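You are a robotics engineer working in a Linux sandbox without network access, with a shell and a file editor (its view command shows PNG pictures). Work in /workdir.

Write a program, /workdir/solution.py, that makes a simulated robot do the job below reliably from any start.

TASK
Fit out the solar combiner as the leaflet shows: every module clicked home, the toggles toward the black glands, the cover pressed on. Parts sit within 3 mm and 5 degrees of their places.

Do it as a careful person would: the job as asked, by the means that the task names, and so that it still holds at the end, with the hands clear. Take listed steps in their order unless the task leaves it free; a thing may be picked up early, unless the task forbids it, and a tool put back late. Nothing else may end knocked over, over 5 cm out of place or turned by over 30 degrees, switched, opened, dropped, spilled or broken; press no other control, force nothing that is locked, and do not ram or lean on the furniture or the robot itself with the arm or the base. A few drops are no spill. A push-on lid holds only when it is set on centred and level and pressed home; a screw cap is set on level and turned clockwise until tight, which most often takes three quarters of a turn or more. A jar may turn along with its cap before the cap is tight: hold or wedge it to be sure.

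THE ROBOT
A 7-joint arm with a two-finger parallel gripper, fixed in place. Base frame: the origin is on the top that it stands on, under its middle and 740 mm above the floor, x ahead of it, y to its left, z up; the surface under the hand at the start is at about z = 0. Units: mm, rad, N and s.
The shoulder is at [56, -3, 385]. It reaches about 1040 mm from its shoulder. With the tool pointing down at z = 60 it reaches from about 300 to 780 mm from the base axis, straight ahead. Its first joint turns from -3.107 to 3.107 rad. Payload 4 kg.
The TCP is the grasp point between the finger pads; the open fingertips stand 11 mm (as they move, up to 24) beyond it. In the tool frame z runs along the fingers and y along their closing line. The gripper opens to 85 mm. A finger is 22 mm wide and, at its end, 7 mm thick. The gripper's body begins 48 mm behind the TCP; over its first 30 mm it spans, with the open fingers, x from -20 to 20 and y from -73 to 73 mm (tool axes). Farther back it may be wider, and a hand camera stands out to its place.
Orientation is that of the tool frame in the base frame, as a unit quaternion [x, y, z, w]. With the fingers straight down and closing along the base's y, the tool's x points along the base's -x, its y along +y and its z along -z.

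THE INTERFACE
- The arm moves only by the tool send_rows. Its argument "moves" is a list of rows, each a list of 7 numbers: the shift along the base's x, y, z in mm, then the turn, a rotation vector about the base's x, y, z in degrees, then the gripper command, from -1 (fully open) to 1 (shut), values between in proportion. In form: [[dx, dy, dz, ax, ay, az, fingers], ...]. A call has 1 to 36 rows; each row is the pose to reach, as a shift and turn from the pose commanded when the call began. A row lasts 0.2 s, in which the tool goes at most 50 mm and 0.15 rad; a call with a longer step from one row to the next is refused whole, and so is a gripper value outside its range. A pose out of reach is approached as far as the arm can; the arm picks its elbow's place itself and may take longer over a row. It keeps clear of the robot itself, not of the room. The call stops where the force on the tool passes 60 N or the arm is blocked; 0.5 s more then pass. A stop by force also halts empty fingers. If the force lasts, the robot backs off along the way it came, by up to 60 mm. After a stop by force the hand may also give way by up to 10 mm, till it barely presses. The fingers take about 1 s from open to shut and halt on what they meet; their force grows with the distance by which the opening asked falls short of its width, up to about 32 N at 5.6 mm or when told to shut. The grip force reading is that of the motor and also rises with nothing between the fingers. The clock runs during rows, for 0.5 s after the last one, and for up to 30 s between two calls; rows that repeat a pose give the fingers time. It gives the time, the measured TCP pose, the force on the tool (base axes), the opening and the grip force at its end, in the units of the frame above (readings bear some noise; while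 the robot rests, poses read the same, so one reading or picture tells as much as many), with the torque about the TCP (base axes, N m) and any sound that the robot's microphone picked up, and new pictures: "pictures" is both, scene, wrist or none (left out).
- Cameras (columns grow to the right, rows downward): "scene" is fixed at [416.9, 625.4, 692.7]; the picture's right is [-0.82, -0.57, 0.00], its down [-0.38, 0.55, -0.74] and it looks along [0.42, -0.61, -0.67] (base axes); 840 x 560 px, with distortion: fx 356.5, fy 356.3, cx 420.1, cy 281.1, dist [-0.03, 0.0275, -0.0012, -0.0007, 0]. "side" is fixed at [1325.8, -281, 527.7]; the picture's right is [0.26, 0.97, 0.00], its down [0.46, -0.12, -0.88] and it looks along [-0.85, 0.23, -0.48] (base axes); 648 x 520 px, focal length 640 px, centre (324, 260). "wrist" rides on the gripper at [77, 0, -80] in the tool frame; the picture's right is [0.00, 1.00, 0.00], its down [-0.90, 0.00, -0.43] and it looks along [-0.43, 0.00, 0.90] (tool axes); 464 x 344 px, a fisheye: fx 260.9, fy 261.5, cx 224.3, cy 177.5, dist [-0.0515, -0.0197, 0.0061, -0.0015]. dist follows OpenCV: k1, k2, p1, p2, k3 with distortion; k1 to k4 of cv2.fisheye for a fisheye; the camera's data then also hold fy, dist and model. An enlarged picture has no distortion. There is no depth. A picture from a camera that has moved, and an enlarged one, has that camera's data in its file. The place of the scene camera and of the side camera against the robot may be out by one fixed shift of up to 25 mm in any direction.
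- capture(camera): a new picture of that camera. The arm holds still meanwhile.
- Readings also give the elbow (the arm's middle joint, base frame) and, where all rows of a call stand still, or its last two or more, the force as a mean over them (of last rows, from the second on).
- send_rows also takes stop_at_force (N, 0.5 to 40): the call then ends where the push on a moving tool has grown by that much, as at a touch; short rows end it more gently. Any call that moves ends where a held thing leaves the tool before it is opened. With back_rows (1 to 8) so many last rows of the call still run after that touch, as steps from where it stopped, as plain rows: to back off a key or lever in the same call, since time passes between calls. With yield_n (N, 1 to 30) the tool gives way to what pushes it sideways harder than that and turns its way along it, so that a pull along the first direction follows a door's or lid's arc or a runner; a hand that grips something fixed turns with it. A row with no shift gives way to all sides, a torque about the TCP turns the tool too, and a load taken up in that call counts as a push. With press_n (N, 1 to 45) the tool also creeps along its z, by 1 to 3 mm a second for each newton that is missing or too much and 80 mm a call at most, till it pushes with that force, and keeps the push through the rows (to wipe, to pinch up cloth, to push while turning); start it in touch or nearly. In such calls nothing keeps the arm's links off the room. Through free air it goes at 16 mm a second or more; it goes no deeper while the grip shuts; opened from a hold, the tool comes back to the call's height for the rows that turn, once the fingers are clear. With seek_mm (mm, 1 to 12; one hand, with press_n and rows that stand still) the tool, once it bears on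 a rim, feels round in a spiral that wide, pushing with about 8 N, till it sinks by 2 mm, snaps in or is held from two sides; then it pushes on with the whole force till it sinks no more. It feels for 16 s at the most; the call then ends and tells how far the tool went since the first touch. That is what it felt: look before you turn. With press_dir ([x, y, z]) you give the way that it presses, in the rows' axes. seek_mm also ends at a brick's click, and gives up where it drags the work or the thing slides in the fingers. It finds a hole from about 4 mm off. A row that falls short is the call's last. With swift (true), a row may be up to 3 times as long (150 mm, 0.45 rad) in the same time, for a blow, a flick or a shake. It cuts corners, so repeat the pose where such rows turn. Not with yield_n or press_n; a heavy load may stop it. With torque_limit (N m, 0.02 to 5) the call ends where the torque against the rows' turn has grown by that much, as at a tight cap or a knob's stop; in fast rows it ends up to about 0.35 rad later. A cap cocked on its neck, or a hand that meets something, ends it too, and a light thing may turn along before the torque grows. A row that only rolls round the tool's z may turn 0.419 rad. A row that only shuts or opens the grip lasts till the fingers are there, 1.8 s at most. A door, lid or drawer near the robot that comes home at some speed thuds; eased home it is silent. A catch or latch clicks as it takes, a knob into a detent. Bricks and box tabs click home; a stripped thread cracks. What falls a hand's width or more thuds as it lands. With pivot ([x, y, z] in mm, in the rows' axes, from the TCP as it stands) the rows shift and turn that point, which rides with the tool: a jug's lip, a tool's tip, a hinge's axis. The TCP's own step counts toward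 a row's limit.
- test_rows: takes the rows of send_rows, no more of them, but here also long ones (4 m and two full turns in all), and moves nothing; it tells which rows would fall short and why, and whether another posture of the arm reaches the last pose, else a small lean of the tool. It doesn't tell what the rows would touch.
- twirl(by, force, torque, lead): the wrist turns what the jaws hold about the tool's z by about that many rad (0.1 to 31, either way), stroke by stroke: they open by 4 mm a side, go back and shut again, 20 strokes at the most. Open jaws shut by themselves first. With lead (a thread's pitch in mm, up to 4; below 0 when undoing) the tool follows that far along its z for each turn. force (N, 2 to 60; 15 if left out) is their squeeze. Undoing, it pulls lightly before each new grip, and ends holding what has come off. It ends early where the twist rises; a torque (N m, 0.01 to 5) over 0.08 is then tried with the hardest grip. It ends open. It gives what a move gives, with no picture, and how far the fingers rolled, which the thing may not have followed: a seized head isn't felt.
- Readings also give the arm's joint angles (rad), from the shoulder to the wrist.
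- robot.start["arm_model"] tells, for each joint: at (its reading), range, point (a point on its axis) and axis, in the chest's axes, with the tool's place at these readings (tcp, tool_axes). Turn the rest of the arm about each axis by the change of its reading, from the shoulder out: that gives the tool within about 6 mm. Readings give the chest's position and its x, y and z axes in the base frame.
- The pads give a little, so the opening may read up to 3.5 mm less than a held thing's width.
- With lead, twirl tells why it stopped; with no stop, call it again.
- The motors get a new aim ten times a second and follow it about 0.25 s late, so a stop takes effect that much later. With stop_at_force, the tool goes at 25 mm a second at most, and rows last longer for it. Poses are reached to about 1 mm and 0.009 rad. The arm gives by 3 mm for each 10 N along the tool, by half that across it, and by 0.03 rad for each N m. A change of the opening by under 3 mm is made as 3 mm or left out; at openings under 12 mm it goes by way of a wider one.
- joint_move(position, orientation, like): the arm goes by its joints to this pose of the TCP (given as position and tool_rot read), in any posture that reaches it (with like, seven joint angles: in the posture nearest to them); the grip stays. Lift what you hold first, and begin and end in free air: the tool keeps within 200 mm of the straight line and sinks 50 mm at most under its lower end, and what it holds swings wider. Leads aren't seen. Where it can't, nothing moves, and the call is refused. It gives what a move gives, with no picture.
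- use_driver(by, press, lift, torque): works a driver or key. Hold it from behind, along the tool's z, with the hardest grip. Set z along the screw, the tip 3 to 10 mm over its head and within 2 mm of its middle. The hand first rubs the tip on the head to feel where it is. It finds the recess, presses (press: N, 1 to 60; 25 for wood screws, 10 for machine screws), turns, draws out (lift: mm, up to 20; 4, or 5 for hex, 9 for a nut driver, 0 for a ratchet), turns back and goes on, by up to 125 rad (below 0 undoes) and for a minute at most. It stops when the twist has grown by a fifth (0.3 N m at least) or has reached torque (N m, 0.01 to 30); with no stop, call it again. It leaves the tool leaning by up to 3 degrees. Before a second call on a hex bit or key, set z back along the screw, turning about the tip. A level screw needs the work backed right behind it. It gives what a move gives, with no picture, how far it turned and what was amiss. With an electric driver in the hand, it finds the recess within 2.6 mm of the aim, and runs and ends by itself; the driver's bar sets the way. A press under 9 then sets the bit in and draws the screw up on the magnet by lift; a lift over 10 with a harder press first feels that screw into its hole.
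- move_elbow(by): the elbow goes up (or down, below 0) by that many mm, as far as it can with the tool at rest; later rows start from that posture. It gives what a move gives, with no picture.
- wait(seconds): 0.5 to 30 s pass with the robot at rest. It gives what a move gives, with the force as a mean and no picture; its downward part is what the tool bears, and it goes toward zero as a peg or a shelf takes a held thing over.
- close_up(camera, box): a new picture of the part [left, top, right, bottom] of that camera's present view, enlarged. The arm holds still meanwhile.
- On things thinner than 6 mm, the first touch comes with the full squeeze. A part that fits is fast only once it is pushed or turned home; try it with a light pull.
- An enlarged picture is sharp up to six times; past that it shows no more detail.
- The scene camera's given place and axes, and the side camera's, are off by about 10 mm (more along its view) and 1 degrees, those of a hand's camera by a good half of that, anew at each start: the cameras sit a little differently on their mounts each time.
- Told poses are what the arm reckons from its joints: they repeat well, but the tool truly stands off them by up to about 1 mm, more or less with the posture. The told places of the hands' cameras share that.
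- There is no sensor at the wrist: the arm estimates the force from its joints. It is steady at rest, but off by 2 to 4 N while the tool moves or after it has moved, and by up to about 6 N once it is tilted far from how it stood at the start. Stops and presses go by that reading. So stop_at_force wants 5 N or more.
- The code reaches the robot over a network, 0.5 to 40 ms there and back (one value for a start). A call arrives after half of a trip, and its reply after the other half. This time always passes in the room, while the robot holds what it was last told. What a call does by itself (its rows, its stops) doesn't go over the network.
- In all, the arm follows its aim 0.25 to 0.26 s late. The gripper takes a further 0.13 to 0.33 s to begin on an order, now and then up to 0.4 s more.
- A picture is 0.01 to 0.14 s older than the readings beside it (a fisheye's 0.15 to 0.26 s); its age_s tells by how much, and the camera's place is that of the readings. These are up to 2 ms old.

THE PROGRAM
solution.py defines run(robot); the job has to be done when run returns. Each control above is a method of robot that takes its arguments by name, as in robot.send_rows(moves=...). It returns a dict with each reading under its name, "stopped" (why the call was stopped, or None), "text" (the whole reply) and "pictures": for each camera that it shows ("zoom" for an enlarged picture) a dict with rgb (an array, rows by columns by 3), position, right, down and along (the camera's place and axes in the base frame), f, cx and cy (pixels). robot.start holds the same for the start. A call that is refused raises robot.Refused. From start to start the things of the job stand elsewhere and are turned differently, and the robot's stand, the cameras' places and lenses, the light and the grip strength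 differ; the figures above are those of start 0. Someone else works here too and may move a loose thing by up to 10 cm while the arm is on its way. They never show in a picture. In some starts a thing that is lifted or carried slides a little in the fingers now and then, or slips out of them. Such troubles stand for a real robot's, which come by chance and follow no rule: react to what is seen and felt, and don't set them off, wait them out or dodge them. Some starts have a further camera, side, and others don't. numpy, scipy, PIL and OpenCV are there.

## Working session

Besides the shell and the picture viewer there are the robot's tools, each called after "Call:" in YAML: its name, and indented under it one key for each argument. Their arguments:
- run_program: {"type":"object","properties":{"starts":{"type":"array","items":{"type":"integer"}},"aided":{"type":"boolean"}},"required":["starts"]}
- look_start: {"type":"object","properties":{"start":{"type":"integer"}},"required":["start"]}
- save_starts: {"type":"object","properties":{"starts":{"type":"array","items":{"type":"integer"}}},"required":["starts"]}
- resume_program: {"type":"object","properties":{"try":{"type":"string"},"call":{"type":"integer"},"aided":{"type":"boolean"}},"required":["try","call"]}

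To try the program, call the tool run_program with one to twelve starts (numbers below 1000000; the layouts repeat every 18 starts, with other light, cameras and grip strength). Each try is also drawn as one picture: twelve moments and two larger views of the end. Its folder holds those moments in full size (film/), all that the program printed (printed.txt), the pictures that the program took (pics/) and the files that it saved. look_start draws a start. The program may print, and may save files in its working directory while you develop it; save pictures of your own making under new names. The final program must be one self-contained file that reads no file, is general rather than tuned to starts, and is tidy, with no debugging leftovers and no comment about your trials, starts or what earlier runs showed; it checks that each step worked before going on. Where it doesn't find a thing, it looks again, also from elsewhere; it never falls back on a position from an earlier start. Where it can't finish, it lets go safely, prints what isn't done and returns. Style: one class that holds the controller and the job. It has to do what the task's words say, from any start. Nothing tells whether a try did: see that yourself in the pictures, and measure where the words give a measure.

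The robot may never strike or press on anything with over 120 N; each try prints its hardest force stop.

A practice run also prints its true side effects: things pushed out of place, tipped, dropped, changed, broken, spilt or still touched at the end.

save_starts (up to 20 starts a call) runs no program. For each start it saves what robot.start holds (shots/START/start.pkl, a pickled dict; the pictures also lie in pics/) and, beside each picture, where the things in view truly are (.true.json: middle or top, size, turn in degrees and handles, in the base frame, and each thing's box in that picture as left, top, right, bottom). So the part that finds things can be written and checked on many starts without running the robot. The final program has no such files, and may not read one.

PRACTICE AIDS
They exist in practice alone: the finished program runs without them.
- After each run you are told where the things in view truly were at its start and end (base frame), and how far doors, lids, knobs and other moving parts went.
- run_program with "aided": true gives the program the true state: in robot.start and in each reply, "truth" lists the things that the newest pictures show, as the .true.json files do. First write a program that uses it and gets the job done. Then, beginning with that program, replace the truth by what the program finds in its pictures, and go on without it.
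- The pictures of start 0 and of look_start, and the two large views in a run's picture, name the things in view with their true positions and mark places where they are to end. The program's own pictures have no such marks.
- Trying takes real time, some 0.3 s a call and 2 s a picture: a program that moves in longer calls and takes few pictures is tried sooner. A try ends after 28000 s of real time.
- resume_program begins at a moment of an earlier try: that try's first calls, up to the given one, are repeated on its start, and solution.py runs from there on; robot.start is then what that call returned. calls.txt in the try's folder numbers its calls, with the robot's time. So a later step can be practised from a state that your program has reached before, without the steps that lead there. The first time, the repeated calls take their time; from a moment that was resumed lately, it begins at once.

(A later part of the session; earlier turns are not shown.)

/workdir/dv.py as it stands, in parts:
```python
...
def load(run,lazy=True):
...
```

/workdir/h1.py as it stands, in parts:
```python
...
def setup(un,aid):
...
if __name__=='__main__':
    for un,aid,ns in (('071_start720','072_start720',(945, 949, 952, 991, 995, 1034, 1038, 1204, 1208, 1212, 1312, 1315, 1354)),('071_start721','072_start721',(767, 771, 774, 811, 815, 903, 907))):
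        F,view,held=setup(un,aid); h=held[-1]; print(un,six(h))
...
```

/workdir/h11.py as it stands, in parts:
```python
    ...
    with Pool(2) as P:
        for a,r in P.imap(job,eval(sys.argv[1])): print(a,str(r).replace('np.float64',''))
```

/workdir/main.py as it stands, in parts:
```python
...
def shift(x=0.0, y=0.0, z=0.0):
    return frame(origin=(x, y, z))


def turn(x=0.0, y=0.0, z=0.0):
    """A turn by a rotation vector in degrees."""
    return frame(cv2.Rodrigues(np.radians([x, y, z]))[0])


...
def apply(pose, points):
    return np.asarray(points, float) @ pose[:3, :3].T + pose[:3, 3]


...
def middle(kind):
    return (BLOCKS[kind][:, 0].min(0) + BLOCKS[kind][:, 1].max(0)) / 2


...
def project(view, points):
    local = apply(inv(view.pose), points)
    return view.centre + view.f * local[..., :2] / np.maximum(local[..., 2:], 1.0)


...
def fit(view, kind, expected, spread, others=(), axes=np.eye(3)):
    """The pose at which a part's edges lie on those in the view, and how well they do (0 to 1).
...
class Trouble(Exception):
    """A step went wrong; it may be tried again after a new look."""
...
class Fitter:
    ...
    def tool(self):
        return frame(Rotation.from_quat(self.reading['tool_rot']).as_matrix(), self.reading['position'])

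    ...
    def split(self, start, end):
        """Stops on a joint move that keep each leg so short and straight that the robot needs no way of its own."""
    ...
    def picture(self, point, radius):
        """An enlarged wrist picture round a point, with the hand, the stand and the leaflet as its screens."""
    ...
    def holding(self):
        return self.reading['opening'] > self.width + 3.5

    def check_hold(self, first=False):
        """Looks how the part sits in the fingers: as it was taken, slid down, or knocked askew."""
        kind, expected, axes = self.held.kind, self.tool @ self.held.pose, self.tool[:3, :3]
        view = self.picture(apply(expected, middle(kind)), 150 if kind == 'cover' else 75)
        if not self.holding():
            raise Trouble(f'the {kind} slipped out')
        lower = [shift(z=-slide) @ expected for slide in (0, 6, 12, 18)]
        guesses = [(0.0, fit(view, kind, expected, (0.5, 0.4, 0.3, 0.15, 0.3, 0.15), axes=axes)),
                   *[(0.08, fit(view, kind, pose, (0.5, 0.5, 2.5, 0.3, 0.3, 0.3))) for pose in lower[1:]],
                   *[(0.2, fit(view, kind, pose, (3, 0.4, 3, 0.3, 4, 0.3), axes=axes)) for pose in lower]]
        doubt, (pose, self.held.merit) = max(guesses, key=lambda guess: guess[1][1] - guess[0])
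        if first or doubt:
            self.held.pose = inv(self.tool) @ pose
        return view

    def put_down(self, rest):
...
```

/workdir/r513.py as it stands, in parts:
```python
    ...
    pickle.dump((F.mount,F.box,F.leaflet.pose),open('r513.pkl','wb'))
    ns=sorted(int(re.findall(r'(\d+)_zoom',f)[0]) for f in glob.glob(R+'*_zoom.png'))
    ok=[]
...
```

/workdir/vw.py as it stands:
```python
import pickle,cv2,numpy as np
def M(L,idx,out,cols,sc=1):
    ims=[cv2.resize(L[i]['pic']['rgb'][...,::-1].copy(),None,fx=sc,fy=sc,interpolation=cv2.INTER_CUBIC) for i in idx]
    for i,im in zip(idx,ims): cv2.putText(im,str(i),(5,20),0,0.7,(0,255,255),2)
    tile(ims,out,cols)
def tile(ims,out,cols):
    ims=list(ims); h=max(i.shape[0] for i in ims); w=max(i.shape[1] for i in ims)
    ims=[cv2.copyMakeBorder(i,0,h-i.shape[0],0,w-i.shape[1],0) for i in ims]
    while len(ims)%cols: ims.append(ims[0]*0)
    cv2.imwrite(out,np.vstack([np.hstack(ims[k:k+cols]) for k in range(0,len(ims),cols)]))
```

View /workdir/v/a.png

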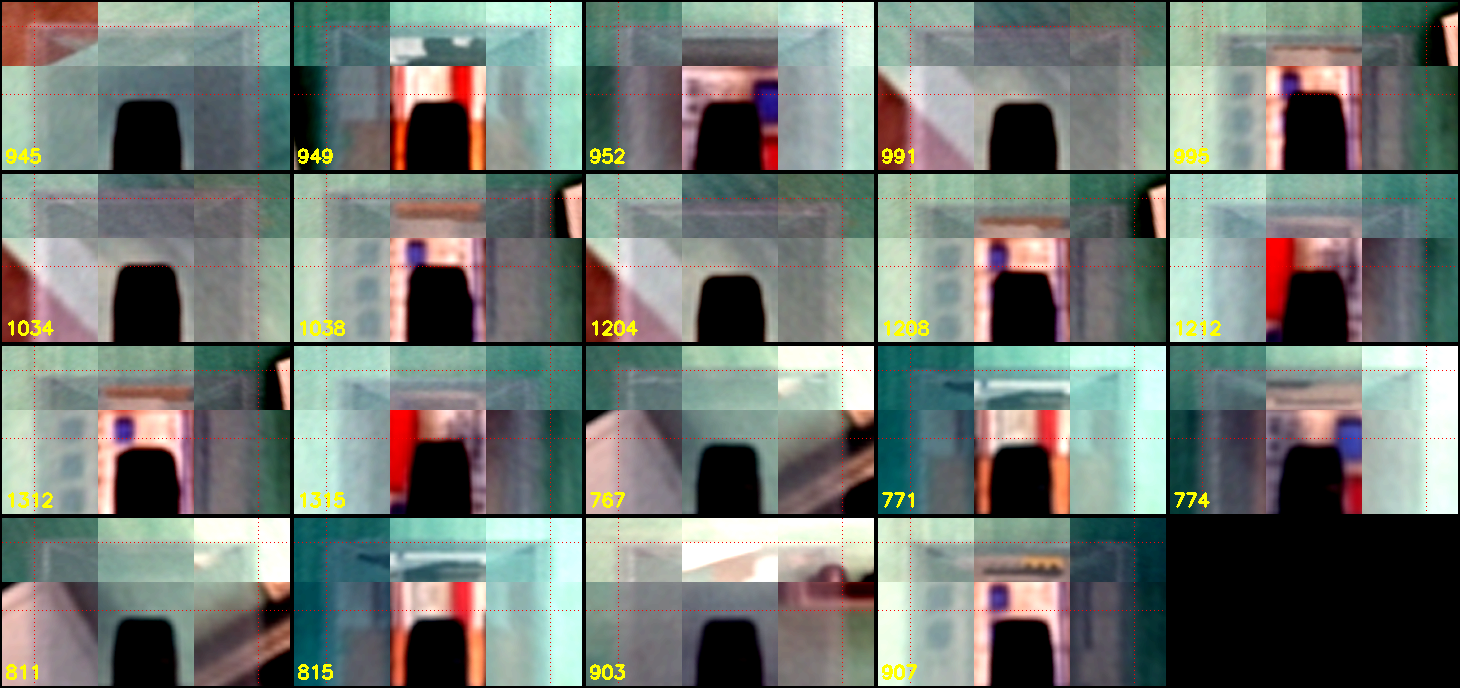

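```bash
cd /workdir; sed -n 768,830p runs/071_start721/calls.txt | awk '{printf "%s:%s ",$1,substr($4,1,5)}'; echo; ls runs/071_start721/pics | grep zoom.png | awk -F_ '$1>760{printf "%s ",$1}'; echo; python3 - <<'EOF'
from h1 import *
import glob,re
F,view,held=setup('071_start721','072_start721')
ns=sorted(int(re.findall(r'(\d+)_zoom',f)[0]) for f in glob.glob('runs/071_start721/pics/*_zoom.png'))
rows=[]
for n in [n for n in ns if 760<n<930]:
    v=view(n); print(n,apply(inv(F.box),v.tool[:3,3]).round(1),end='; ')
    if not 765<n<832: continue
    e=v.tool@shift(0,0,89.5)@turn(y=180)
    X,Y=np.meshgrid(np.r_[np.arange(104,88,-.25),np.arange(32,6,-.25)],np.r_[np.arange(-76,-52,.25),np.arange(-12,12,.25),np.arange(52,76,.25)],indexing='ij')
    s=np.sign(apply(inv(e),v.pose[:3,3])[0])
    im=cv2.remap(v.rgb[...,::-1].copy(),project(v,apply(e,np.stack([s*X,s*Y,X*0+58],-1))).astype(np.float32),None,cv2.INTER_CUBIC).astype(float)
    im=np.clip((im-np.median(im,axis=(0,1)))*3+128,0,255).astype(np.uint8)
    for y in (32,256): im[::4,y]=(0,0,255)
    im[24,::4]=(0,0,255); im[64+28,::4]=(0,0,255)
    cv2.putText(im,str(n),(3,160),0,.6,(0,255,255),2); rows.append(cv2.copyMakeBorder(im,2,2,2,2,0))
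rows+=[rows[0]*0]*(-len(rows)%5)
cv2.imwrite('v/a.png',np.vstack([np.hstack(rows[k:k+5]) for k in range(0,len(rows),5)]))
EOF
```

```text
768:send_ 769:send_ 770:wait 771:close 772:send_ 773:send_ 774:send_ 775:wait 776:close 777:send_ 778:joint 779:wait 780:close 781:joint 782:send_ 783:wait 784:close 785:send_ 786:wait 787:close 788:send_ 789:send_ 790:send_ 791:send_ 792:send_ 793:send_ 794:joint 795:wait 796:close 797:joint 798:wait 799:close 800:joint 801:send_ 802:wait 803:close 804:send_ 805:wait 806:close 807:send_ 808:send_ 809:send_ 810:send_ 811:send_ 812:wait 813:close 814:joint 815:joint 816:wait 817:close 818:send_ 819:send_ 820:wait 821:close 822:send_ 823:send_ 824:send_ 825:wait 826:close 827:send_ 828:joint 829:wait 830:close 
767 771 774 779 783 787 792 797 801 804 811 815 820 824 828 833 837 842 845 854 857 861 864 871 875 879 884 889 893 896 903 907 910 924 
767 [-219.9   95.4  198.5]; 771 [  0.3  -0.2 214.7]; 774 [ -0.1  -0.5 134.1]; 779 [  0.7  -0.1 214.3]; 783 [-219.5   95.4  213.6]; 787 [-219.3   95.7  123.2]; 792 [-219.4   96.   143.7]; 797 [ 32.3 -26.7 236. ]; 801 [-220.1   96.   199.5]; 804 [-219.6   96.1  133.9]; 811 [-219.3   96.2  198.3]; 815 [ -0.4   0.1 214.5]; 820 [ -0.3   0.1 215.1]; 824 [-220.3   95.5  215.3]; 828 [-220.4   95.2  125.3]; 833 [-220.2   95.5  145.6]; 837 [ 32.7 -26.7 235.8]; 842 [-219.   93.  199.]; 845 [-218.3   92.7  133.9]; 854 [-171.6  132.4  275.3]; 857 [-263.8  147.6  216.6]; 861 [-309.9  109.   200. ]; 864 [-306.   111.1  134.2]; 871 [-309.6  109.2  154.5]; 875 [-219.    38.4  200.6]; 879 [-219.5   38.1  110.9]; 884 [-219.6   41.7  133.7]; 889 [ 32.3 -27.2 236. ]; 893 [-220.    35.2  198.9]; 896 [-219.7   35.1  134.2]; 903 [-220.2   35.   199.1]; 907 [  0.  -0. 214.]; 910 [  0.4   0.4 133.7]; 924 [  1.    0.3 159.4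]; 
```

```bash
cd /workdir; python3 h13.py '[(m,(0,6),tuple(s*np.array(T)),.08,.2) for m in ((63,63),(58,61)) for s in (1.5,2,3)]+[((58,61),(0,6),(0.5,0.4,1.5,0.15,0.3,0.15),.08,.2),((58,61),(0,6),(1,0.8,1.5,0.15,0.3,0.15),.1,.2)]' | sed 's/np.float64//g; s/00000000[0-9]*//g; s/99999999[0-9]*//g'; grep -n -A12 'def fingers' src/p1.py
```

```text
(63, 63) [(0, 6), ((0.75), (0.6), (0.44), (0.224), (0.44), (0.224)), 0.08, 0.2] false 5 / 318 720s 4 / 20 missed 2 / 30 zerr [-8.5 -5.7 -1.9  0.   6. ] xerr [-4.4 -2.2 -0.5  2.4  3.7]
(63, 63) [(0, 6), ((1.0), (0.8), (0.6), (0.3), (0.6), (0.3)), 0.08, 0.2] false 4 / 318 720s 4 / 20 missed 0 / 30 zerr [-8.9 -5.7 -2.   0.4  2.9] xerr [-4.3 -2.4 -0.6  2.3  3.5]
(63, 63) [(0, 6), ((1.5), (1.2), (0.8), (0.44), (0.8), (0.44)), 0.08, 0.2] false 0 / 318 720s 3 / 20 missed 0 / 30 zerr [-5.9 -5.3 -2.1  0.4  2.9] xerr [-4.5 -2.5 -0.7  2.1  3.2]
(58, 61) [(0, 6), ((0.75), (0.6), (0.44), (0.224), (0.44), (0.224)), 0.08, 0.2] false 6 / 318 720s 4 / 20 missed 0 / 30 zerr [-8.3 -5.6 -1.6 -0.   2.9] xerr [-2.7 -2.3 -0.4  2.2  3.6]
(58, 61) [(0, 6), ((1.0), (0.8), (0.6), (0.3), (0.6), (0.3)), 0.08, 0.2] false 2 / 318 720s 4 / 20 missed 0 / 30 zerr [-5.8 -5.4 -1.6  0.1  2.9] xerr [-2.9 -2.6 -0.4  2.2  3.4]
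(58, 61) [(0, 6), ((1.5), (1.2), (0.8), (0.44), (0.8), (0.44)), 0.08, 0.2] false 5 / 318 720s 2 / 20 missed 0 / 30 zerr [-8.3 -5.8 -1.6  0.1  3. ] xerr [-3.1 -2.8 -0.4  1.6  2.7]
(58, 61) [(0, 6), (0.5, 0.4, 1.5, 0.15, 0.3, 0.15), 0.08, 0.2] false 5 / 318 720s 4 / 20 missed 0 / 30 zerr [-6.9 -5.7 -1.5  0.2  3. ] xerr [-2.8 -2.2 -0.4  2.2  3.8]
(58, 61) [(0, 6), (1, 0.8, 1.5, 0.15, 0.3, 0.15), 0.1, 0.2] false 2 / 318 720s 4 / 20 missed 1 / 30 zerr [-5.9 -5.5 -1.4  1.   3.5] xerr [-2.9 -2.6 -0.4  2.2  3.4]
237:def fingers(narrow, wide):
238-    """The room that pads and links take, in the tool frame, between two openings."""
239-    far, near = fingertip(narrow), fingertip(wide)
240-    return blocks(*pair(-11, 11, narrow / 2, wide / 2 + 7.5, near - 20, far),
241-                  *pair(-13, 13, narrow / 2, wide / 2 + 15, near - 38, far - 20),
242-                  *pair(-20, 20, narrow / 2, wide / 2 + 30, -48, far - 37),
243-                  *pair(-20, 20, 0.4 * narrow, wide / 2, -48, near - 52), (-20, 20, -wide / 2, wide / 2, -60, -45))
244-
245-
246-def links(q):
247-    """Poses of the upper arm (at the shoulder), the forearm (at the elbow) and the tool."""
248-    upper = about_z(q[0]) @ about_y(q[1])
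249-    fore = upper @ about_z(-q[2]) @ about_y(q[3])
```

```bash
cd /workdir; cat > h15.py <<'EOF'
from dv import *
NAME={'breaker':'breaker','isolator':'isolator','surge base':'surge base','cartridge':'cartridge','end stop':'end stop'}
cnt=Counter(); bad=[]
for f in sorted(glob.glob('runs/*/log.pkl')):
    run=f.split('/')[1]
    if int(run[:3])<56: continue
    try: L=load(run)
    except Exception as e: continue
    for v in L['views']:
        if getattr(v,'held',None) and getattr(v,'truth',None) and v.held[0]!='cover' and len(v.items)==1:
            k=v.held[0]; c=apply(v.items[0][1],middle(k)); c0=apply(v.tool@v.held[1],middle(k))
            t=[t for t in v.truth if NAME[k] in t['name'] and np.linalg.norm(t['centre']-c0)<25]
            if not t: continue
            t=min(t,key=lambda t:np.linalg.norm(t['centre']-c0)); e=t['centre']-c; cnt[k]+=1
            if np.linalg.norm(e)>3.3: bad.append((run,v.n,k,(c-c0).round(1).tolist(),e.round(1).tolist()))
print(cnt,len(bad))
for b in bad[:30]: print(*b)
EOF
python3 h15.py
```

```text
Counter({'breaker': 499, 'cartridge': 428, 'end stop': 256, 'surge base': 181, 'isolator': 180}) 29
056_start213 589 end stop [-0.1, 0.0, -7.9] [0.2, 0.4, 7.5]
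056_start213 594 end stop [-2.0, -2.0, 4.0] [1.7, 1.8, 3.7]
056_start213 598 end stop [0.0, 0.0, 0.0] [2.1, 1.9, 3.1]
056_start213 602 end stop [0.0, 0.0, 0.0] [1.7, 2.0, 3.4]
059_start207 116 breaker [-3.4, -0.2, 0.9] [3.1, 0.3, -5.4]
059_start207 123 breaker [0.0, 0.0, 0.0] [2.9, 0.3, -5.4]
059_start207 129 breaker [0.0, 0.0, 0.0] [2.2, 0.1, -5.0]
059_start207 136 breaker [0.0, 0.0, 0.0] [2.3, 0.8, -5.6]
059_start207 142 breaker [0.0, 0.0, 0.0] [3.2, 0.9, -4.5]
059_start207 152 breaker [0.0, 0.0, 0.0] [2.3, 0.6, -5.0]
059_start207 155 breaker [0.0, 0.0, 0.0] [3.0, 1.2, -4.9]
059_start207 159 breaker [0.0, 0.0, 0.0] [2.5, 1.2, -5.5]
059_start207 165 breaker [0.0, 0.0, 0.0] [1.8, 1.7, -5.1]
059_start207 168 breaker [0.0, 0.0, 0.0] [2.4, -0.8, -5.1]
059_start207 172 breaker [0.0, 0.0, 0.0] [2.2, -1.7, -5.0]
059_start207 178 breaker [0.0, 0.0, 0.0] [3.0, -1.4, -4.5]
059_start207 182 breaker [0.0, 0.0, 0.0] [2.2, 2.1, -5.1]
059_start207 243 breaker [2.2, -0.2, -9.9] [-4.1, 0.5, 6.6]
059_start207 248 breaker [0.0, 0.0, 0.0] [-3.9, 0.6, 6.0]
059_start207 251 breaker [0.0, 0.0, 0.0] [-3.9, 0.2, 6.4]
059_start207 255 breaker [0.0, 0.0, 0.0] [-4.1, -0.1, 6.1]
059_start207 476 breaker [3.0, -0.1, -4.0] [-3.4, 0.3, 5.1]
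059_start207 482 breaker [0.0, 0.0, 0.0] [-4.2, 1.2, 5.2]
059_start207 487 breaker [0.0, 0.0, 0.0] [-4.1, 1.1, 5.4]
059_start207 493 breaker [0.0, 0.0, 0.0] [-4.1, -0.1, 5.6]
059_start207 497 breaker [0.0, 0.0, 0.0] [-3.8, 1.0, 5.9]
059_start305 347 breaker [0.1, 0.5, -3.5] [-0.9, -0.0, 3.2]
069_start602 1539 end stop [-0.1, -0.0, -5.0] [0.2, -0.5, 4.6]
069_start605 1723 end stop [0.0, -0.1, -5.9] [-0.0, -0.2, 5.3]
```

```bash
cd /workdir; python3 - <<'EOF'
p='src/p5.py'; s=open(p).read()
old=s[s.index("    def check_hold(self, first=False):"):s.index("        doubt, (pose, self.held.merit)")]
new='''    def check_hold(self, first=False):
        """Looks how the part sits in the fingers: as it was taken, slid down, or knocked askew.

        The cover's faint edges get more slack, and its low handle cannot slide far and still be held.
        """
        kind, expected, axes = self.held.kind, self.tool @ self.held.pose, self.tool[:3, :3]
        radius, slack, slides = (150, 2, (0, 6)) if kind == 'cover' else (75, 1, (0, 6, 12, 18))
        view = self.picture(apply(expected, middle(kind)), radius)
        if not self.holding():
            raise Trouble(f'the {kind} slipped out')
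        lower = [shift(z=-slide) @ expected for slide in slides]
        guesses = [(0.0, fit(view, kind, expected, slack * np.array([0.5, 0.4, 0.3, 0.15, 0.3, 0.15]), axes=axes)),
                   *[(0.08, fit(view, kind, pose, (0.5, 0.5, 2.5, 0.3, 0.3, 0.3))) for pose in lower[1:]],
                   *[(0.2, fit(view, kind, pose, (3, 0.4, 3, 0.3, 4, 0.3), axes=axes)) for pose in lower]]
'''
open(p,'w').write(s.replace(old,new))
EOF
./build.sh; diff main.py main_v9.py; awk 'length>120' main.py | wc -l; python3 -c "import main"; cp main.py solution.py; cp main.py main_v10.py; cp -r src src_v10
```

```text
1697,1700c1697
<         """Looks how the part sits in the fingers: as it was taken, slid down, or knocked askew.
< 
<         The cover's faint edges get more slack, and its low handle cannot slide far and still be held.
<         """
---
>         """Looks how the part sits in the fingers: as it was taken, slid down, or knocked askew."""
1702,1703c1699
<         radius, slack, slides = (150, 2, (0, 6)) if kind == 'cover' else (75, 1, (0, 6, 12, 18))
<         view = self.picture(apply(expected, middle(kind)), radius)
---
>         view = self.picture(apply(expected, middle(kind)), 150 if kind == 'cover' else 75)
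1706,1707c1702,1703
<         lower = [shift(z=-slide) @ expected for slide in slides]
<         guesses = [(0.0, fit(view, kind, expected, slack * np.array([0.5, 0.4, 0.3, 0.15, 0.3, 0.15]), axes=axes)),
---
>         lower = [shift(z=-slide) @ expected for slide in (0, 6, 12, 18)]
>         guesses = [(0.0, fit(view, kind, expected, (0.5, 0.4, 0.3, 0.15, 0.3, 0.15), axes=axes)),
0
```

Call:
run_program:
  starts: [800,801,802,803,804,805,806,807,808,809,810,811]

```text
start 800: the program ran to its end; ended at 1160 s after 752 calls; force stops 0; side effects: none; picture: runs/073_start800/film.png
truly, at the start (base frame, mm): string breaker middle [655.0, -186.0, 36.0], turned 126.0 degrees; string breaker middle [586.0, -275.0, 36.0], turned 171.0 degrees; string breaker middle [689.0, -242.0, 36.0], turned 141.0 degrees; string breaker middle [793.0, -257.0, 36.0], turned 131.0 degrees; main isolator middle [804.0, -377.0, 18.0], turned 135.0 degrees; surge base middle [549.0, -373.0, 18.0], turned 133.0 degrees; surge cartridge middle [398.0, 17.0, 9.0], turned 37.0 degrees; surge cartridge middle [413.0, -281.0, 9.0], turned -7.0 degrees; end stop middle [283.0, 181.0, 5.0], turned -65.0 degrees; clear cover middle [293.0, -148.0, 39.0], turned 128.0 degrees
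truly, at the end (base frame, mm): string breaker middle [525.0, -178.0, 43.0], turned 135.0 degrees; string breaker middle [512.0, -165.0, 43.0], turned 135.0 degrees; string breaker middle [499.0, -153.0, 43.0], turned 135.0 degrees; string breaker middle [486.0, -140.0, 43.0], turned 135.0 degrees; main isolator middle [467.0, -121.0, 43.0], turned 135.0 degrees; surge base middle [442.0, -95.0, 30.0], turned -45.0 degrees; surge cartridge middle [436.0, -90.0, 51.0], turned 135.0 degrees; surge cartridge middle [449.0, -102.0, 50.0], turned 135.0 degrees; end stop middle [426.0, -79.0, 24.0], turned -45.0 degrees; clear cover middle [477.0, -131.0, 65.0], turned 135.0 degrees; leaflet middle [168.0, -369.0, 133.0], turned 136.0 degrees
All parts have clicked home and the cover is on.

start 801: the program ran to its end; ended at 1137 s after 715 calls; force stops 0; side effects: none; picture: runs/073_start801/film.png
truly, at the start (base frame, mm): string breaker middle [617.0, 214.0, 36.0], turned -159.0 degrees; string breaker middle [671.0, 216.0, 36.0], turned -176.0 degrees; string breaker middle [760.0, 165.0, 36.0], turned 157.0 degrees; string breaker middle [825.0, 355.0, 36.0], turned -152.0 degrees; main isolator middle [872.0, 126.0, 18.0], turned -51.0 degrees; surge base middle [699.0, 396.0, 18.0], turned 75.0 degrees; surge cartridge middle [283.0, 364.0, 9.0], turned 137.0 degrees; surge cartridge middle [593.0, 388.0, 9.0], turned -5.0 degrees; end stop middle [508.0, 413.0, 5.0], turned 89.0 degrees; clear cover middle [261.0, 174.0, 39.0], turned -174.0 degrees
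truly, at the end (base frame, mm): string breaker middle [547.0, 245.0, 43.0], turned 180.0 degrees; string breaker middle [529.0, 245.0, 43.0], turned 180.0 degrees; string breaker middle [511.0, 245.0, 43.0], turned 180.0 degrees; string breaker middle [493.0, 245.0, 43.0], turned 180.0 degrees; main isolator middle [466.0, 245.0, 43.0], turned -180.0 degrees; surge base middle [430.0, 245.0, 30.0], turned -180.0 degrees; surge cartridge middle [439.0, 245.0, 51.0], turned 180.0 degrees; surge cartridge middle [422.0, 245.0, 51.0], turned -180.0 degrees; end stop middle [407.0, 245.0, 24.0], turned 180.0 degrees; clear cover middle [480.0, 245.0, 65.0], turned -180.0 degrees; leaflet middle [505.0, -83.0, 133.0], turned 172.0 degrees
All parts have clicked home and the cover is on.

start 802: the program ran to its end; ended at 1236 s after 805 calls; force stops 0; side effects: none; picture: runs/073_start802/film.png
truly, at the start (base frame, mm): string breaker middle [477.0, 34.0, 36.0], turned 77.0 degrees; string breaker middle [355.0, 57.0, 36.0], turned 46.0 degrees; string breaker middle [438.0, -51.0, 36.0], turned 15.0 degrees; string breaker middle [207.0, -20.0, 36.0], turned 70.0 degrees; main isolator middle [311.0, 251.0, 18.0], turned 11.0 degrees; surge base middle [154.0, 184.0, 18.0], turned 53.0 degrees; surge cartridge middle [603.0, 158.0, 9.0], turned 175.0 degrees; surge cartridge middle [403.0, 325.0, 9.0], turned -114.0 degrees; end stop middle [676.0, 266.0, 5.0], turned -32.0 degrees; clear cover middle [617.0, 446.0, 39.0], turned 48.0 degrees
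truly, at the end (base frame, mm): string breaker middle [436.0, 160.0, 43.0], turned 45.0 degrees; string breaker middle [448.0, 173.0, 43.0], turned 45.0 degrees; string breaker middle [423.0, 147.0, 43.0], turned 45.0 degrees; string breaker middle [461.0, 185.0, 43.0], turned 45.0 degrees; main isolator middle [480.0, 204.0, 43.0], turned 45.0 degrees; surge base middle [506.0, 230.0, 30.0], turned 45.0 degrees; surge cartridge middle [499.0, 223.0, 51.0], turned -135.0 degrees; surge cartridge middle [511.0, 236.0, 51.0], turned -135.0 degrees; end stop middle [522.0, 246.0, 24.0], turned -135.0 degrees; clear cover middle [470.0, 194.0, 65.0], turned 45.0 degrees; leaflet middle [267.0, 474.0, 133.0], turned 45.0 degrees
Trouble: the hand did not get through (stopped in row 2: the held thing left the tool; the commanded pose is now the measured one).
Trouble: the hand did not get through (stopped in row 3: the held thing left the tool; the commanded pose is now the measured one).
Trouble: the hand did not get through (stopped in row 2: the held thing left the tool; the commanded pose is now the measured one).
All parts have clicked home and the cover is on.

start 803: the program ran to its end; ended at 1281 s after 828 calls; force stops 0; side effects: none; picture: runs/073_start803/film.png
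truly, at the start (base frame, mm): string breaker middle [640.0, 45.0, 36.0], turned 158.0 degrees; string breaker middle [697.0, 11.0, 36.0], turned 174.0 degrees; string breaker middle [774.0, -119.0, 36.0], turned 179.0 degrees; string breaker middle [835.0, -23.0, 36.0], turned -168.0 degrees; main isolator middle [693.0, -233.0, 18.0], turned -18.0 degrees; surge base middle [671.0, -122.0, 18.0], turned 123.0 degrees; surge cartridge middle [187.0, -202.0, 9.0], turned 127.0 degrees; surge cartridge middle [255.0, 22.0, 9.0], turned -81.0 degrees; end stop middle [273.0, -96.0, 5.0], turned 22.0 degrees; clear cover middle [341.0, -220.0, 39.0], turned 5.0 degrees; leaflet middle [491.0, -411.0, 133.0], turned -179.0 degrees
truly, at the end (base frame, mm): string breaker middle [547.0, -55.0, 43.0], turned 180.0 degrees; string breaker middle [529.0, -55.0, 43.0], turned 180.0 degrees; string breaker middle [511.0, -55.0, 43.0], turned 180.0 degrees; string breaker middle [493.0, -55.0, 43.0], turned 180.0 degrees; main isolator middle [466.0, -55.0, 43.0], turned 180.0 degrees; surge base middle [430.0, -55.0, 30.0], turned 180.0 degrees; surge cartridge middle [439.0, -55.0, 51.0], turned 180.0 degrees; surge cartridge middle [422.0, -55.0, 50.0], turned -180.0 degrees; end stop middle [407.0, -55.0, 24.0], turned -180.0 degrees; clear cover middle [480.0, -55.0, 65.0], turned 0.0 degrees; leaflet middle [491.0, -411.0, 133.0], turned -179.0 degrees
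Trouble: the arm did not get there (the held thing left the tool; the commanded pose is now the measured one).
Trouble: the cartridge is not where it was.
Trouble: the cartridge has moved in the fingers.
Trouble: the arm did not get there (the held thing left the tool; the commanded pose is now the measured one).
All parts have clicked home and the cover is on.

start 804: the program ran to its end; ended at 1294 s after 773 calls; force stops 0; side effects: none; picture: runs/073_start804/film.png
truly, at the start (base frame, mm): string breaker middle [624.0, 368.0, 36.0], turned -178.0 degrees; string breaker middle [700.0, 293.0, 36.0], turned -164.0 degrees; string breaker middle [679.0, 466.0, 36.0], turned -179.0 degrees; string breaker middle [803.0, 455.0, 36.0], turned -163.0 degrees; main isolator middle [548.0, 216.0, 18.0], turned 78.0 degrees; surge base middle [796.0, 306.0, 18.0], turned -19.0 degrees; surge cartridge middle [495.0, 495.0, 9.0], turned 99.0 degrees; surge cartridge middle [605.0, 456.0, 9.0], turned 98.0 degrees; end stop middle [359.0, 202.0, 5.0], turned -174.0 degrees; clear cover middle [187.0, 347.0, 39.0], turned -157.0 degrees; leaflet middle [463.0, -5.0, 133.0], turned 172.0 degrees
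truly, at the end (base frame, mm): string breaker middle [547.0, 345.0, 43.0], turned 180.0 degrees; string breaker middle [529.0, 345.0, 43.0], turned 180.0 degrees; string breaker middle [493.0, 345.0, 43.0], turned 180.0 degrees; string breaker middle [511.0, 345.0, 43.0], turned 180.0 degrees; main isolator middle [466.0, 345.0, 43.0], turned 180.0 degrees; surge base middle [430.0, 345.0, 30.0], turned 0.0 degrees; surge cartridge middle [439.0, 345.0, 51.0], turned 0.0 degrees; surge cartridge middle [421.0, 345.0, 51.0], turned 180.0 degrees; end stop middle [407.0, 345.0, 24.0], turned -180.0 degrees; clear cover middle [480.0, 345.0, 65.0], turned 180.0 degrees; leaflet middle [463.0, -5.0, 133.0], turned 172.0 degrees
All parts have clicked home and the cover is on.

start 805: the program ran to its end; ended at 1089 s after 697 calls; force stops 0; side effects: none; picture: runs/073_start805/film.png
truly, at the start (base frame, mm): string breaker middle [635.0, 31.0, 36.0], turned 118.0 degrees; string breaker middle [735.0, -17.0, 36.0], turned 153.0 degrees; string breaker middle [672.0, -118.0, 36.0], turned 155.0 degrees; string breaker middle [712.0, -283.0, 36.0], turned 126.0 degrees; main isolator middle [542.0, -269.0, 18.0], turned 6.0 degrees; surge base middle [811.0, -142.0, 18.0], turned 125.0 degrees; surge cartridge middle [374.0, 136.0, 9.0], turned -36.0 degrees; surge cartridge middle [431.0, 258.0, 9.0], turned -93.0 degrees; end stop middle [342.0, 206.0, 5.0], turned 59.0 degrees; clear cover middle [391.0, -140.0, 39.0], turned -42.0 degrees; leaflet middle [301.0, -321.0, 133.0], turned 134.0 degrees
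truly, at the end (base frame, mm): string breaker middle [547.0, -59.0, 43.0], turned 135.0 degrees; string breaker middle [560.0, -72.0, 43.0], turned 135.0 degrees; string breaker middle [535.0, -47.0, 43.0], turned 135.0 degrees; string breaker middle [522.0, -34.0, 43.0], turned 135.0 degrees; main isolator middle [503.0, -15.0, 43.0], turned 135.0 degrees; surge base middle [477.0, 11.0, 30.0], turned 135.0 degrees; surge cartridge middle [483.0, 5.0, 51.0], turned 135.0 degrees; surge cartridge middle [471.0, 17.0, 51.0], turned 135.0 degrees; end stop middle [461.0, 27.0, 24.0], turned 135.0 degrees; clear cover middle [513.0, -25.0, 65.0], turned -45.0 degrees; leaflet middle [301.0, -321.0, 133.0], turned 134.0 degrees
Trouble: the arm did not get there (the held thing left the tool; the commanded pose is now the measured one).
Trouble: the hand did not get through (stopped in row 2: the held thing left the tool; the commanded pose is now the measured one).
Trouble: the hand did not get through (stopped in row 2: the held thing left the tool; the commanded pose is now the measured one).
All parts have clicked home and the cover is on.

start 806: the program ran to its end; ended at 1342 s after 867 calls; force stops 0; side effects: none; picture: runs/073_start806/film.png
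truly, at the start (base frame, mm): string breaker middle [601.0, 485.0, 36.0], turned 176.0 degrees; string breaker middle [631.0, 269.0, 36.0], turned 146.0 degrees; string breaker middle [737.0, 390.0, 36.0], turned -169.0 degrees; string breaker middle [806.0, 416.0, 36.0], turned 143.0 degrees; main isolator middle [429.0, 525.0, 18.0], turned 56.0 degrees; surge base middle [774.0, 224.0, 18.0], turned -53.0 degrees; surge cartridge middle [358.0, 167.0, 9.0], turned 42.0 degrees; surge cartridge middle [244.0, 553.0, 9.0], turned 147.0 degrees; end stop middle [536.0, 538.0, 5.0], turned 59.0 degrees; clear cover middle [196.0, 343.0, 39.0], turned 3.0 degrees; leaflet middle [489.0, -25.0, 133.0], turned -179.0 degrees
truly, at the end (base frame, mm): string breaker middle [547.0, 345.0, 43.0], turned 180.0 degrees; string breaker middle [529.0, 345.0, 43.0], turned 180.0 degrees; string breaker middle [493.0, 345.0, 43.0], turned -180.0 degrees; string breaker middle [511.0, 345.0, 43.0], turned -180.0 degrees; main isolator middle [466.0, 345.0, 43.0], turned 180.0 degrees; surge base middle [430.0, 345.0, 30.0], turned 180.0 degrees; surge cartridge middle [440.0, 345.0, 51.0], turned 180.0 degrees; surge cartridge middle [422.0, 345.0, 51.0], turned 180.0 degrees; end stop middle [407.0, 345.0, 24.0], turned 180.0 degrees; clear cover middle [480.0, 345.0, 65.0], turned 0.0 degrees; leaflet middle [489.0, -25.0, 133.0], turned -179.0 degrees
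Trouble: the breaker did not get down to the table.
Trouble: the arm did not get there (the held thing left the tool; the commanded pose is now the measured one).
Trouble: the cover has moved in the fingers.
All parts have clicked home and the cover is on.

start 807: the program ran to its end; ended at 1133 s after 671 calls; force stops 0; side effects: none; picture: runs/073_start807/film.png
truly, at the start (base frame, mm): string breaker middle [461.0, 430.0, 36.0], turned -172.0 degrees; string breaker middle [543.0, 379.0, 36.0], turned -166.0 degrees; string breaker middle [506.0, 505.0, 36.0], turned -127.0 degrees; string breaker middle [590.0, 416.0, 36.0], turned -140.0 degrees; main isolator middle [618.0, 604.0, 18.0], turned -119.0 degrees; surge base middle [713.0, 320.0, 18.0], turned 76.0 degrees; surge cartridge middle [545.0, 117.0, 9.0], turned 170.0 degrees; surge cartridge middle [255.0, 264.0, 9.0], turned -54.0 degrees; end stop middle [313.0, 162.0, 5.0], turned 160.0 degrees; clear cover middle [322.0, -25.0, 39.0], turned -140.0 degrees
truly, at the end (base frame, mm): string breaker middle [496.0, 277.0, 43.0], turned -135.0 degrees; string breaker middle [484.0, 265.0, 43.0], turned -135.0 degrees; string breaker middle [458.0, 239.0, 43.0], turned -135.0 degrees; string breaker middle [471.0, 252.0, 43.0], turned -135.0 degrees; main isolator middle [439.0, 220.0, 43.0], turned -135.0 degrees; surge base middle [414.0, 195.0, 30.0], turned -135.0 degrees; surge cartridge middle [407.0, 188.0, 51.0], turned -135.0 degrees; surge cartridge middle [420.0, 201.0, 51.0], turned -135.0 degrees; end stop middle [397.0, 178.0, 24.0], turned -135.0 degrees; clear cover middle [449.0, 230.0, 65.0], turned -135.0 degrees; leaflet middle [727.0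, 89.0, 133.0], turned -135.0 degrees
All parts have clicked home and the cover is on.

start 808: the program ran to its end; ended at 1281 s after 868 calls; force stops 0; side effects: none; picture: runs/073_start808/film.png
truly, at the start (base frame, mm): string breaker middle [468.0, -82.0, 36.0], turned 11.0 degrees; string breaker middle [389.0, -16.0, 36.0], turned 33.0 degrees; string breaker middle [398.0, -145.0, 36.0], turned 79.0 degrees; string breaker middle [248.0, -123.0, 36.0], turned 60.0 degrees; main isolator middle [631.0, -27.0, 18.0], turned 155.0 degrees; surge base middle [233.0, 70.0, 18.0], turned -121.0 degrees; surge cartridge middle [422.0, 288.0, 9.0], turned -81.0 degrees; surge cartridge middle [763.0, 200.0, 9.0], turned -10.0 degrees; end stop middle [725.0, 73.0, 5.0], turned -8.0 degrees; clear cover middle [635.0, 356.0, 39.0], turned 50.0 degrees
truly, at the end (base frame, mm): string breaker middle [436.0, 89.0, 43.0], turned 45.0 degrees; string breaker middle [448.0, 102.0, 43.0], turned 45.0 degrees; string breaker middle [423.0, 76.0, 43.0], turned 45.0 degrees; string breaker middle [461.0, 115.0, 43.0], turned 45.0 degrees; main isolator middle [480.0, 134.0, 43.0], turned 45.0 degrees; surge base middle [506.0, 159.0, 30.0], turned 45.0 degrees; surge cartridge middle [499.0, 153.0, 51.0], turned 45.0 degrees; surge cartridge middle [511.0, 165.0, 51.0], turned -135.0 degrees; end stop middle [522.0, 175.0, 24.0], turned 45.0 degrees; clear cover middle [470.0, 124.0, 65.0], turned 45.0 degrees; leaflet middle [234.0, 379.0, 133.0], turned 57.0 degrees
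Trouble: the breaker has moved in the fingers.
Trouble: the cartridge has moved in the fingers.
Trouble: the hand did not get through (stopped in row 2: the held thing left the tool; the commanded pose is now the measured one).
Trouble: the cartridge has moved in the fingers.
Trouble: the arm did not get there (the held thing left the tool; the commanded pose is now the measured one).
All parts have clicked home and the cover is on.

start 809: the program ran to its end; ended at 1385 s after 857 calls; force stops 0; side effects: none; picture: runs/073_start809/film.png
truly, at the start (base frame, mm): string breaker middle [617.0, 314.0, 36.0], turned -139.0 degrees; string breaker middle [684.0, 334.0, 36.0], turned 177.0 degrees; string breaker middle [726.0, 323.0, 36.0], turned -180.0 degrees; string breaker middle [800.0, 197.0, 36.0], turned -146.0 degrees; main isolator middle [686.0, 138.0, 18.0], turned 32.0 degrees; surge base middle [460.0, 114.0, 18.0], turned -121.0 degrees; surge cartridge middle [548.0, 398.0, 9.0], turned 70.0 degrees; surge cartridge middle [321.0, 439.0, 9.0], turned 121.0 degrees; end stop middle [101.0, 269.0, 5.0], turned 8.0 degrees; clear cover middle [287.0, 138.0, 39.0], turned 98.0 degrees; leaflet middle [440.0, -93.0, 133.0], turned 177.0 degrees
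truly, at the end (base frame, mm): string breaker middle [529.0, 245.0, 43.0], turned -180.0 degrees; string breaker middle [547.0, 245.0, 43.0], turned -180.0 degrees; string breaker middle [511.0, 245.0, 43.0], turned -180.0 degrees; string breaker middle [493.0, 245.0, 43.0], turned 180.0 degrees; main isolator middle [466.0, 245.0, 43.0], turned 180.0 degrees; surge base middle [430.0, 245.0, 30.0], turned 180.0 degrees; surge cartridge middle [439.0, 245.0, 51.0], turned -180.0 degrees; surge cartridge middle [421.0, 245.0, 51.0], turned 0.0 degrees; end stop middle [407.0, 245.0, 24.0], turned 180.0 degrees; clear cover middle [480.0, 245.0, 65.0], turned 180.0 degrees; leaflet middle [440.0, -93.0, 133.0], turned 177.0 degrees
Trouble: the isolator is not where it was.
Trouble: the hand did not get through (stopped in row 2: the held thing left the tool; the commanded pose is now the measured one).
Trouble: the end stop has moved in the fingers.
All parts have clicked home and the cover is on.

start 810: the program ran to its end; ended at 1239 s after 785 calls; force stops 0; side effects: none; picture: runs/073_start810/film.png
truly, at the start (base frame, mm): string breaker middle [694.0, -57.0, 36.0], turned 139.0 degrees; string breaker middle [767.0, -79.0, 36.0], turned 155.0 degrees; string breaker middle [683.0, -270.0, 36.0], turned 119.0 degrees; string breaker middle [841.0, -169.0, 36.0], turned 112.0 degrees; main isolator middle [723.0, -346.0, 18.0], turned -42.0 degrees; surge base middle [574.0, -226.0, 18.0], turned 77.0 degrees; surge cartridge middle [443.0, -109.0, 9.0], turned -140.0 degrees; surge cartridge middle [357.0, 91.0, 9.0], turned -54.0 degrees; end stop middle [297.0, 149.0, 5.0], turned -161.0 degrees; clear cover middle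 [496.0, 224.0, 39.0], turned -110.0 degrees; leaflet middle [315.0, -278.0, 133.0], turned 127.0 degrees
truly, at the end (base frame, mm): string breaker middle [560.0, -72.0, 43.0], turned 135.0 degrees; string breaker middle [547.0, -59.0, 43.0], turned 135.0 degrees; string breaker middle [535.0, -47.0, 43.0], turned 135.0 degrees; string breaker middle [522.0, -34.0, 43.0], turned 135.0 degrees; main isolator middle [503.0, -15.0, 43.0], turned 135.0 degrees; surge base middle [477.0, 11.0, 30.0], turned 135.0 degrees; surge cartridge middle [471.0, 17.0, 51.0], turned 135.0 degrees; surge cartridge middle [483.0, 5.0, 51.0], turned 135.0 degrees; end stop middle [461.0, 27.0, 24.0], turned -45.0 degrees; clear cover middle [513.0, -25.0, 65.0], turned 135.0 degrees; leaflet middle [315.0, -278.0, 133.0], turned 127.0 degrees
Trouble: the cartridge is not where it was.
All parts have clicked home and the cover is on.

start 811: the program ran to its end; ended at 1336 s after 858 calls; force stops 0; side effects: none; picture: runs/073_start811/film.png
truly, at the start (base frame, mm): string breaker middle [649.0, 80.0, 36.0], turned -176.0 degrees; string breaker middle [672.0, 177.0, 36.0], turned 149.0 degrees; string breaker middle [660.0, 278.0, 36.0], turned 163.0 degrees; string breaker middle [731.0, 63.0, 36.0], turned -148.0 degrees; main isolator middle [388.0, 280.0, 18.0], turned 104.0 degrees; surge base middle [520.0, 10.0, 18.0], turned 65.0 degrees; surge cartridge middle [135.0, 269.0, 9.0], turned -139.0 degrees; surge cartridge middle [511.0, 288.0, 9.0], turned -160.0 degrees; end stop middle [432.0, 26.0, 5.0], turned 41.0 degrees; clear cover middle [270.0, 29.0, 39.0], turned -159.0 degrees; leaflet middle [552.0, -189.0, 133.0],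 turned 179.0 degrees
truly, at the end (base frame, mm): string breaker middle [493.0, 145.0, 43.0], turned 180.0 degrees; string breaker middle [511.0, 145.0, 43.0], turned 180.0 degrees; string breaker middle [547.0, 145.0, 43.0], turned 180.0 degrees; string breaker middle [529.0, 145.0, 43.0], turned -180.0 degrees; main isolator middle [466.0, 145.0, 43.0], turned 180.0 degrees; surge base middle [430.0, 145.0, 30.0], turned 0.0 degrees; surge cartridge middle [439.0, 145.0, 51.0], turned -180.0 degrees; surge cartridge middle [421.0, 145.0, 51.0], turned 180.0 degrees; end stop middle [407.0, 145.0, 24.0], turned 180.0 degrees; clear cover middle [480.0, 145.0, 65.0], turned -180.0 degrees; leaflet middle [552.0, -189.0, 133.0], turned 179.0 degrees
Trouble: the hand did not get through (stopped in row 2: the held thing left the tool; the commanded pose is now the measured one).
Trouble: the isolator is not where it was.
Trouble: the arm did not get there (the held thing left the tool; the commanded pose is now the measured one).
Trouble: the arm did not get there (the held thing left the tool; the commanded pose is now the measured one).
All parts have clicked home and the cover is on.
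```

```bash
cd /workdir; python3 - <<'EOF'
import cv2,glob,re,json,numpy as np
R='runs/073_start806/'
fs=sorted(glob.glob(R+'pics/*_zoom.png'),key=lambda f:int(re.findall(r'(\d+)_zoom',f)[0]))
out=[]
for f in fs:
    n=int(re.findall(r'(\d+)_zoom',f)[0])
    if 60<n<330:
        j=json.load(open(f[:-3]+'json')); out.append(f"{n}:{j['position'][2]:.0f}")
print(' '.join(out))
print(' '.join(l.split()[0]+l.split()[3][0] for l in open(R+'calls.txt') if l.split()[0].isdigit() and 60<int(l.split()[0])<330))
EOF
```

```text
61:420 64:420 68:420 71:420 77:258 81:193 90:258 93:256 97:173 112:200 122:258 125:194 133:258 137:256 140:174 155:201 162:272 165:201 173:272 180:227 184:182 191:272 196:289 200:199 206:213 213:258 216:193 224:258 227:254 230:173 244:200 253:244 256:178 264:200 270:200 274:154 280:178 285:257 288:192 296:213 301:255 304:173 318:200 323:220 327:155
61j 62s 63w 64c 65s 66w 67c 68s 69s 70s 71s 72s 73w 74c 75j 76w 77c 78s 79w 80c 81s 82s 83s 84s 85s 86s 87s 88s 89s 90s 91s 92w 93c 94s 95j 96j 97j 98j 99s 100w 101c 102s 103w 104c 105s 106s 107s 108s 109s 110w 111c 112j 113w 114c 115s 116w 117c 118s 119s 120s 121s 122s 123s 124s 125s 126s 127s 128s 129w 130c 131s 132j 133j 134s 135w 136c 137s 138w 139c 140s 141s 142s 143s 144s 145w 146c 147j 148j 149j 150j 151w 152c 153s 154s 155w 156c 157s 158s 159s 160s 161w 162c 163j 164j 165j 166w 167c 168s 169s 170w 171c 172s 173s 174s 175w 176c 177s 178j 179j 180s 181w 182c 183s 184w 185c 186s 187s 188s 189s 190s 191w 192c 193j 194w 195c 196s 197w 198c 199s 200s 201s 202s 203s 204s 205s 206s 207s 208s 209s 210w 211c 212s 213j 214j 215j 216j 217s 218w 219c 220s 221w 222c 223s 224s 225s 226s 227s 228w 229c 230j 231j 232j 233j 234w 235c 236s 237s 238w 239c 240s 241s 242s 243w 244c 245s 246j 247s 248w 249c 250s 251w 252c 253s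 254s 255s 256s 257s 258w 259c 260j 261j 262j 263w 264c 265s 266w 267c 268s 269s 270s 271s 272s 273s 274s 275s 276s 277s 278s 279w 280c 281s 282j 283s 284w 285c 286s 287w 288c 289s 290s 291s 292s 293s 294w 295c 296j 297j 298w 299c 300s 301s 302w 303c 304s 305s 306s 307w 308c 309s 310j 311j 312s 313w 314c 315s 316w 317c 318s 319s 320s 321s 322s 323w 324c 325j 326j 327j 328j 329j
```

View /workdir/runs/073_start806/film.png

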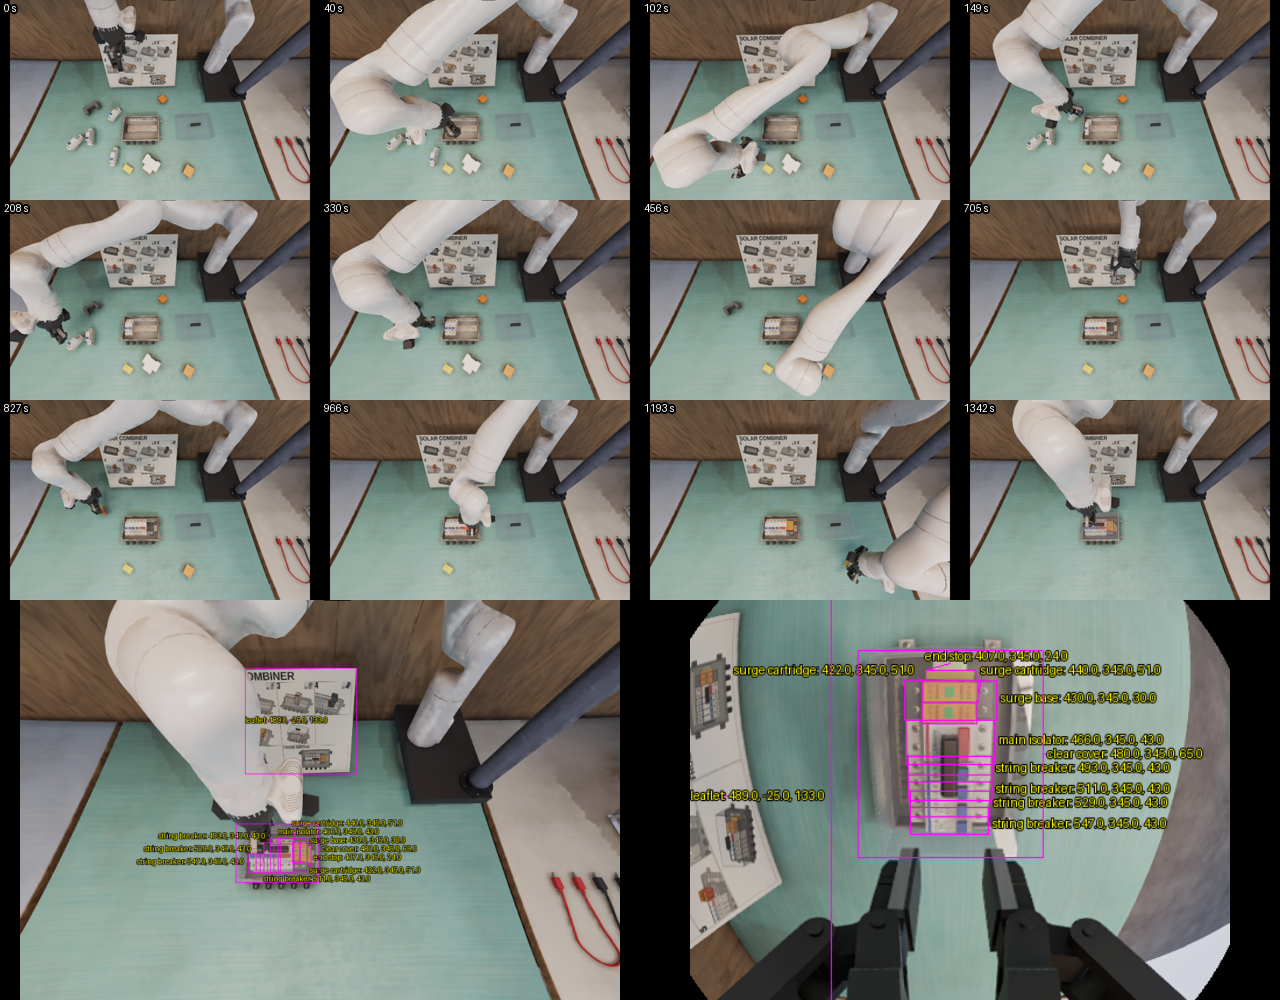

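```bash
cd /workdir; python3 - <<'EOF'
import cv2,numpy as np
ims=[]
for n in (165,173,180,184,191,196,200,206):
    a=cv2.resize(cv2.imread(f'runs/073_start806/pics/{n:03d}_zoom.png'),(330,330)); cv2.putText(a,str(n),(5,20),0,.7,(0,255,255),2); ims.append(a)
cv2.imwrite('v/a.png',np.vstack([np.hstack(ims[:4]),np.hstack(ims[4:])]))
EOF
```

```text
(no output)
```

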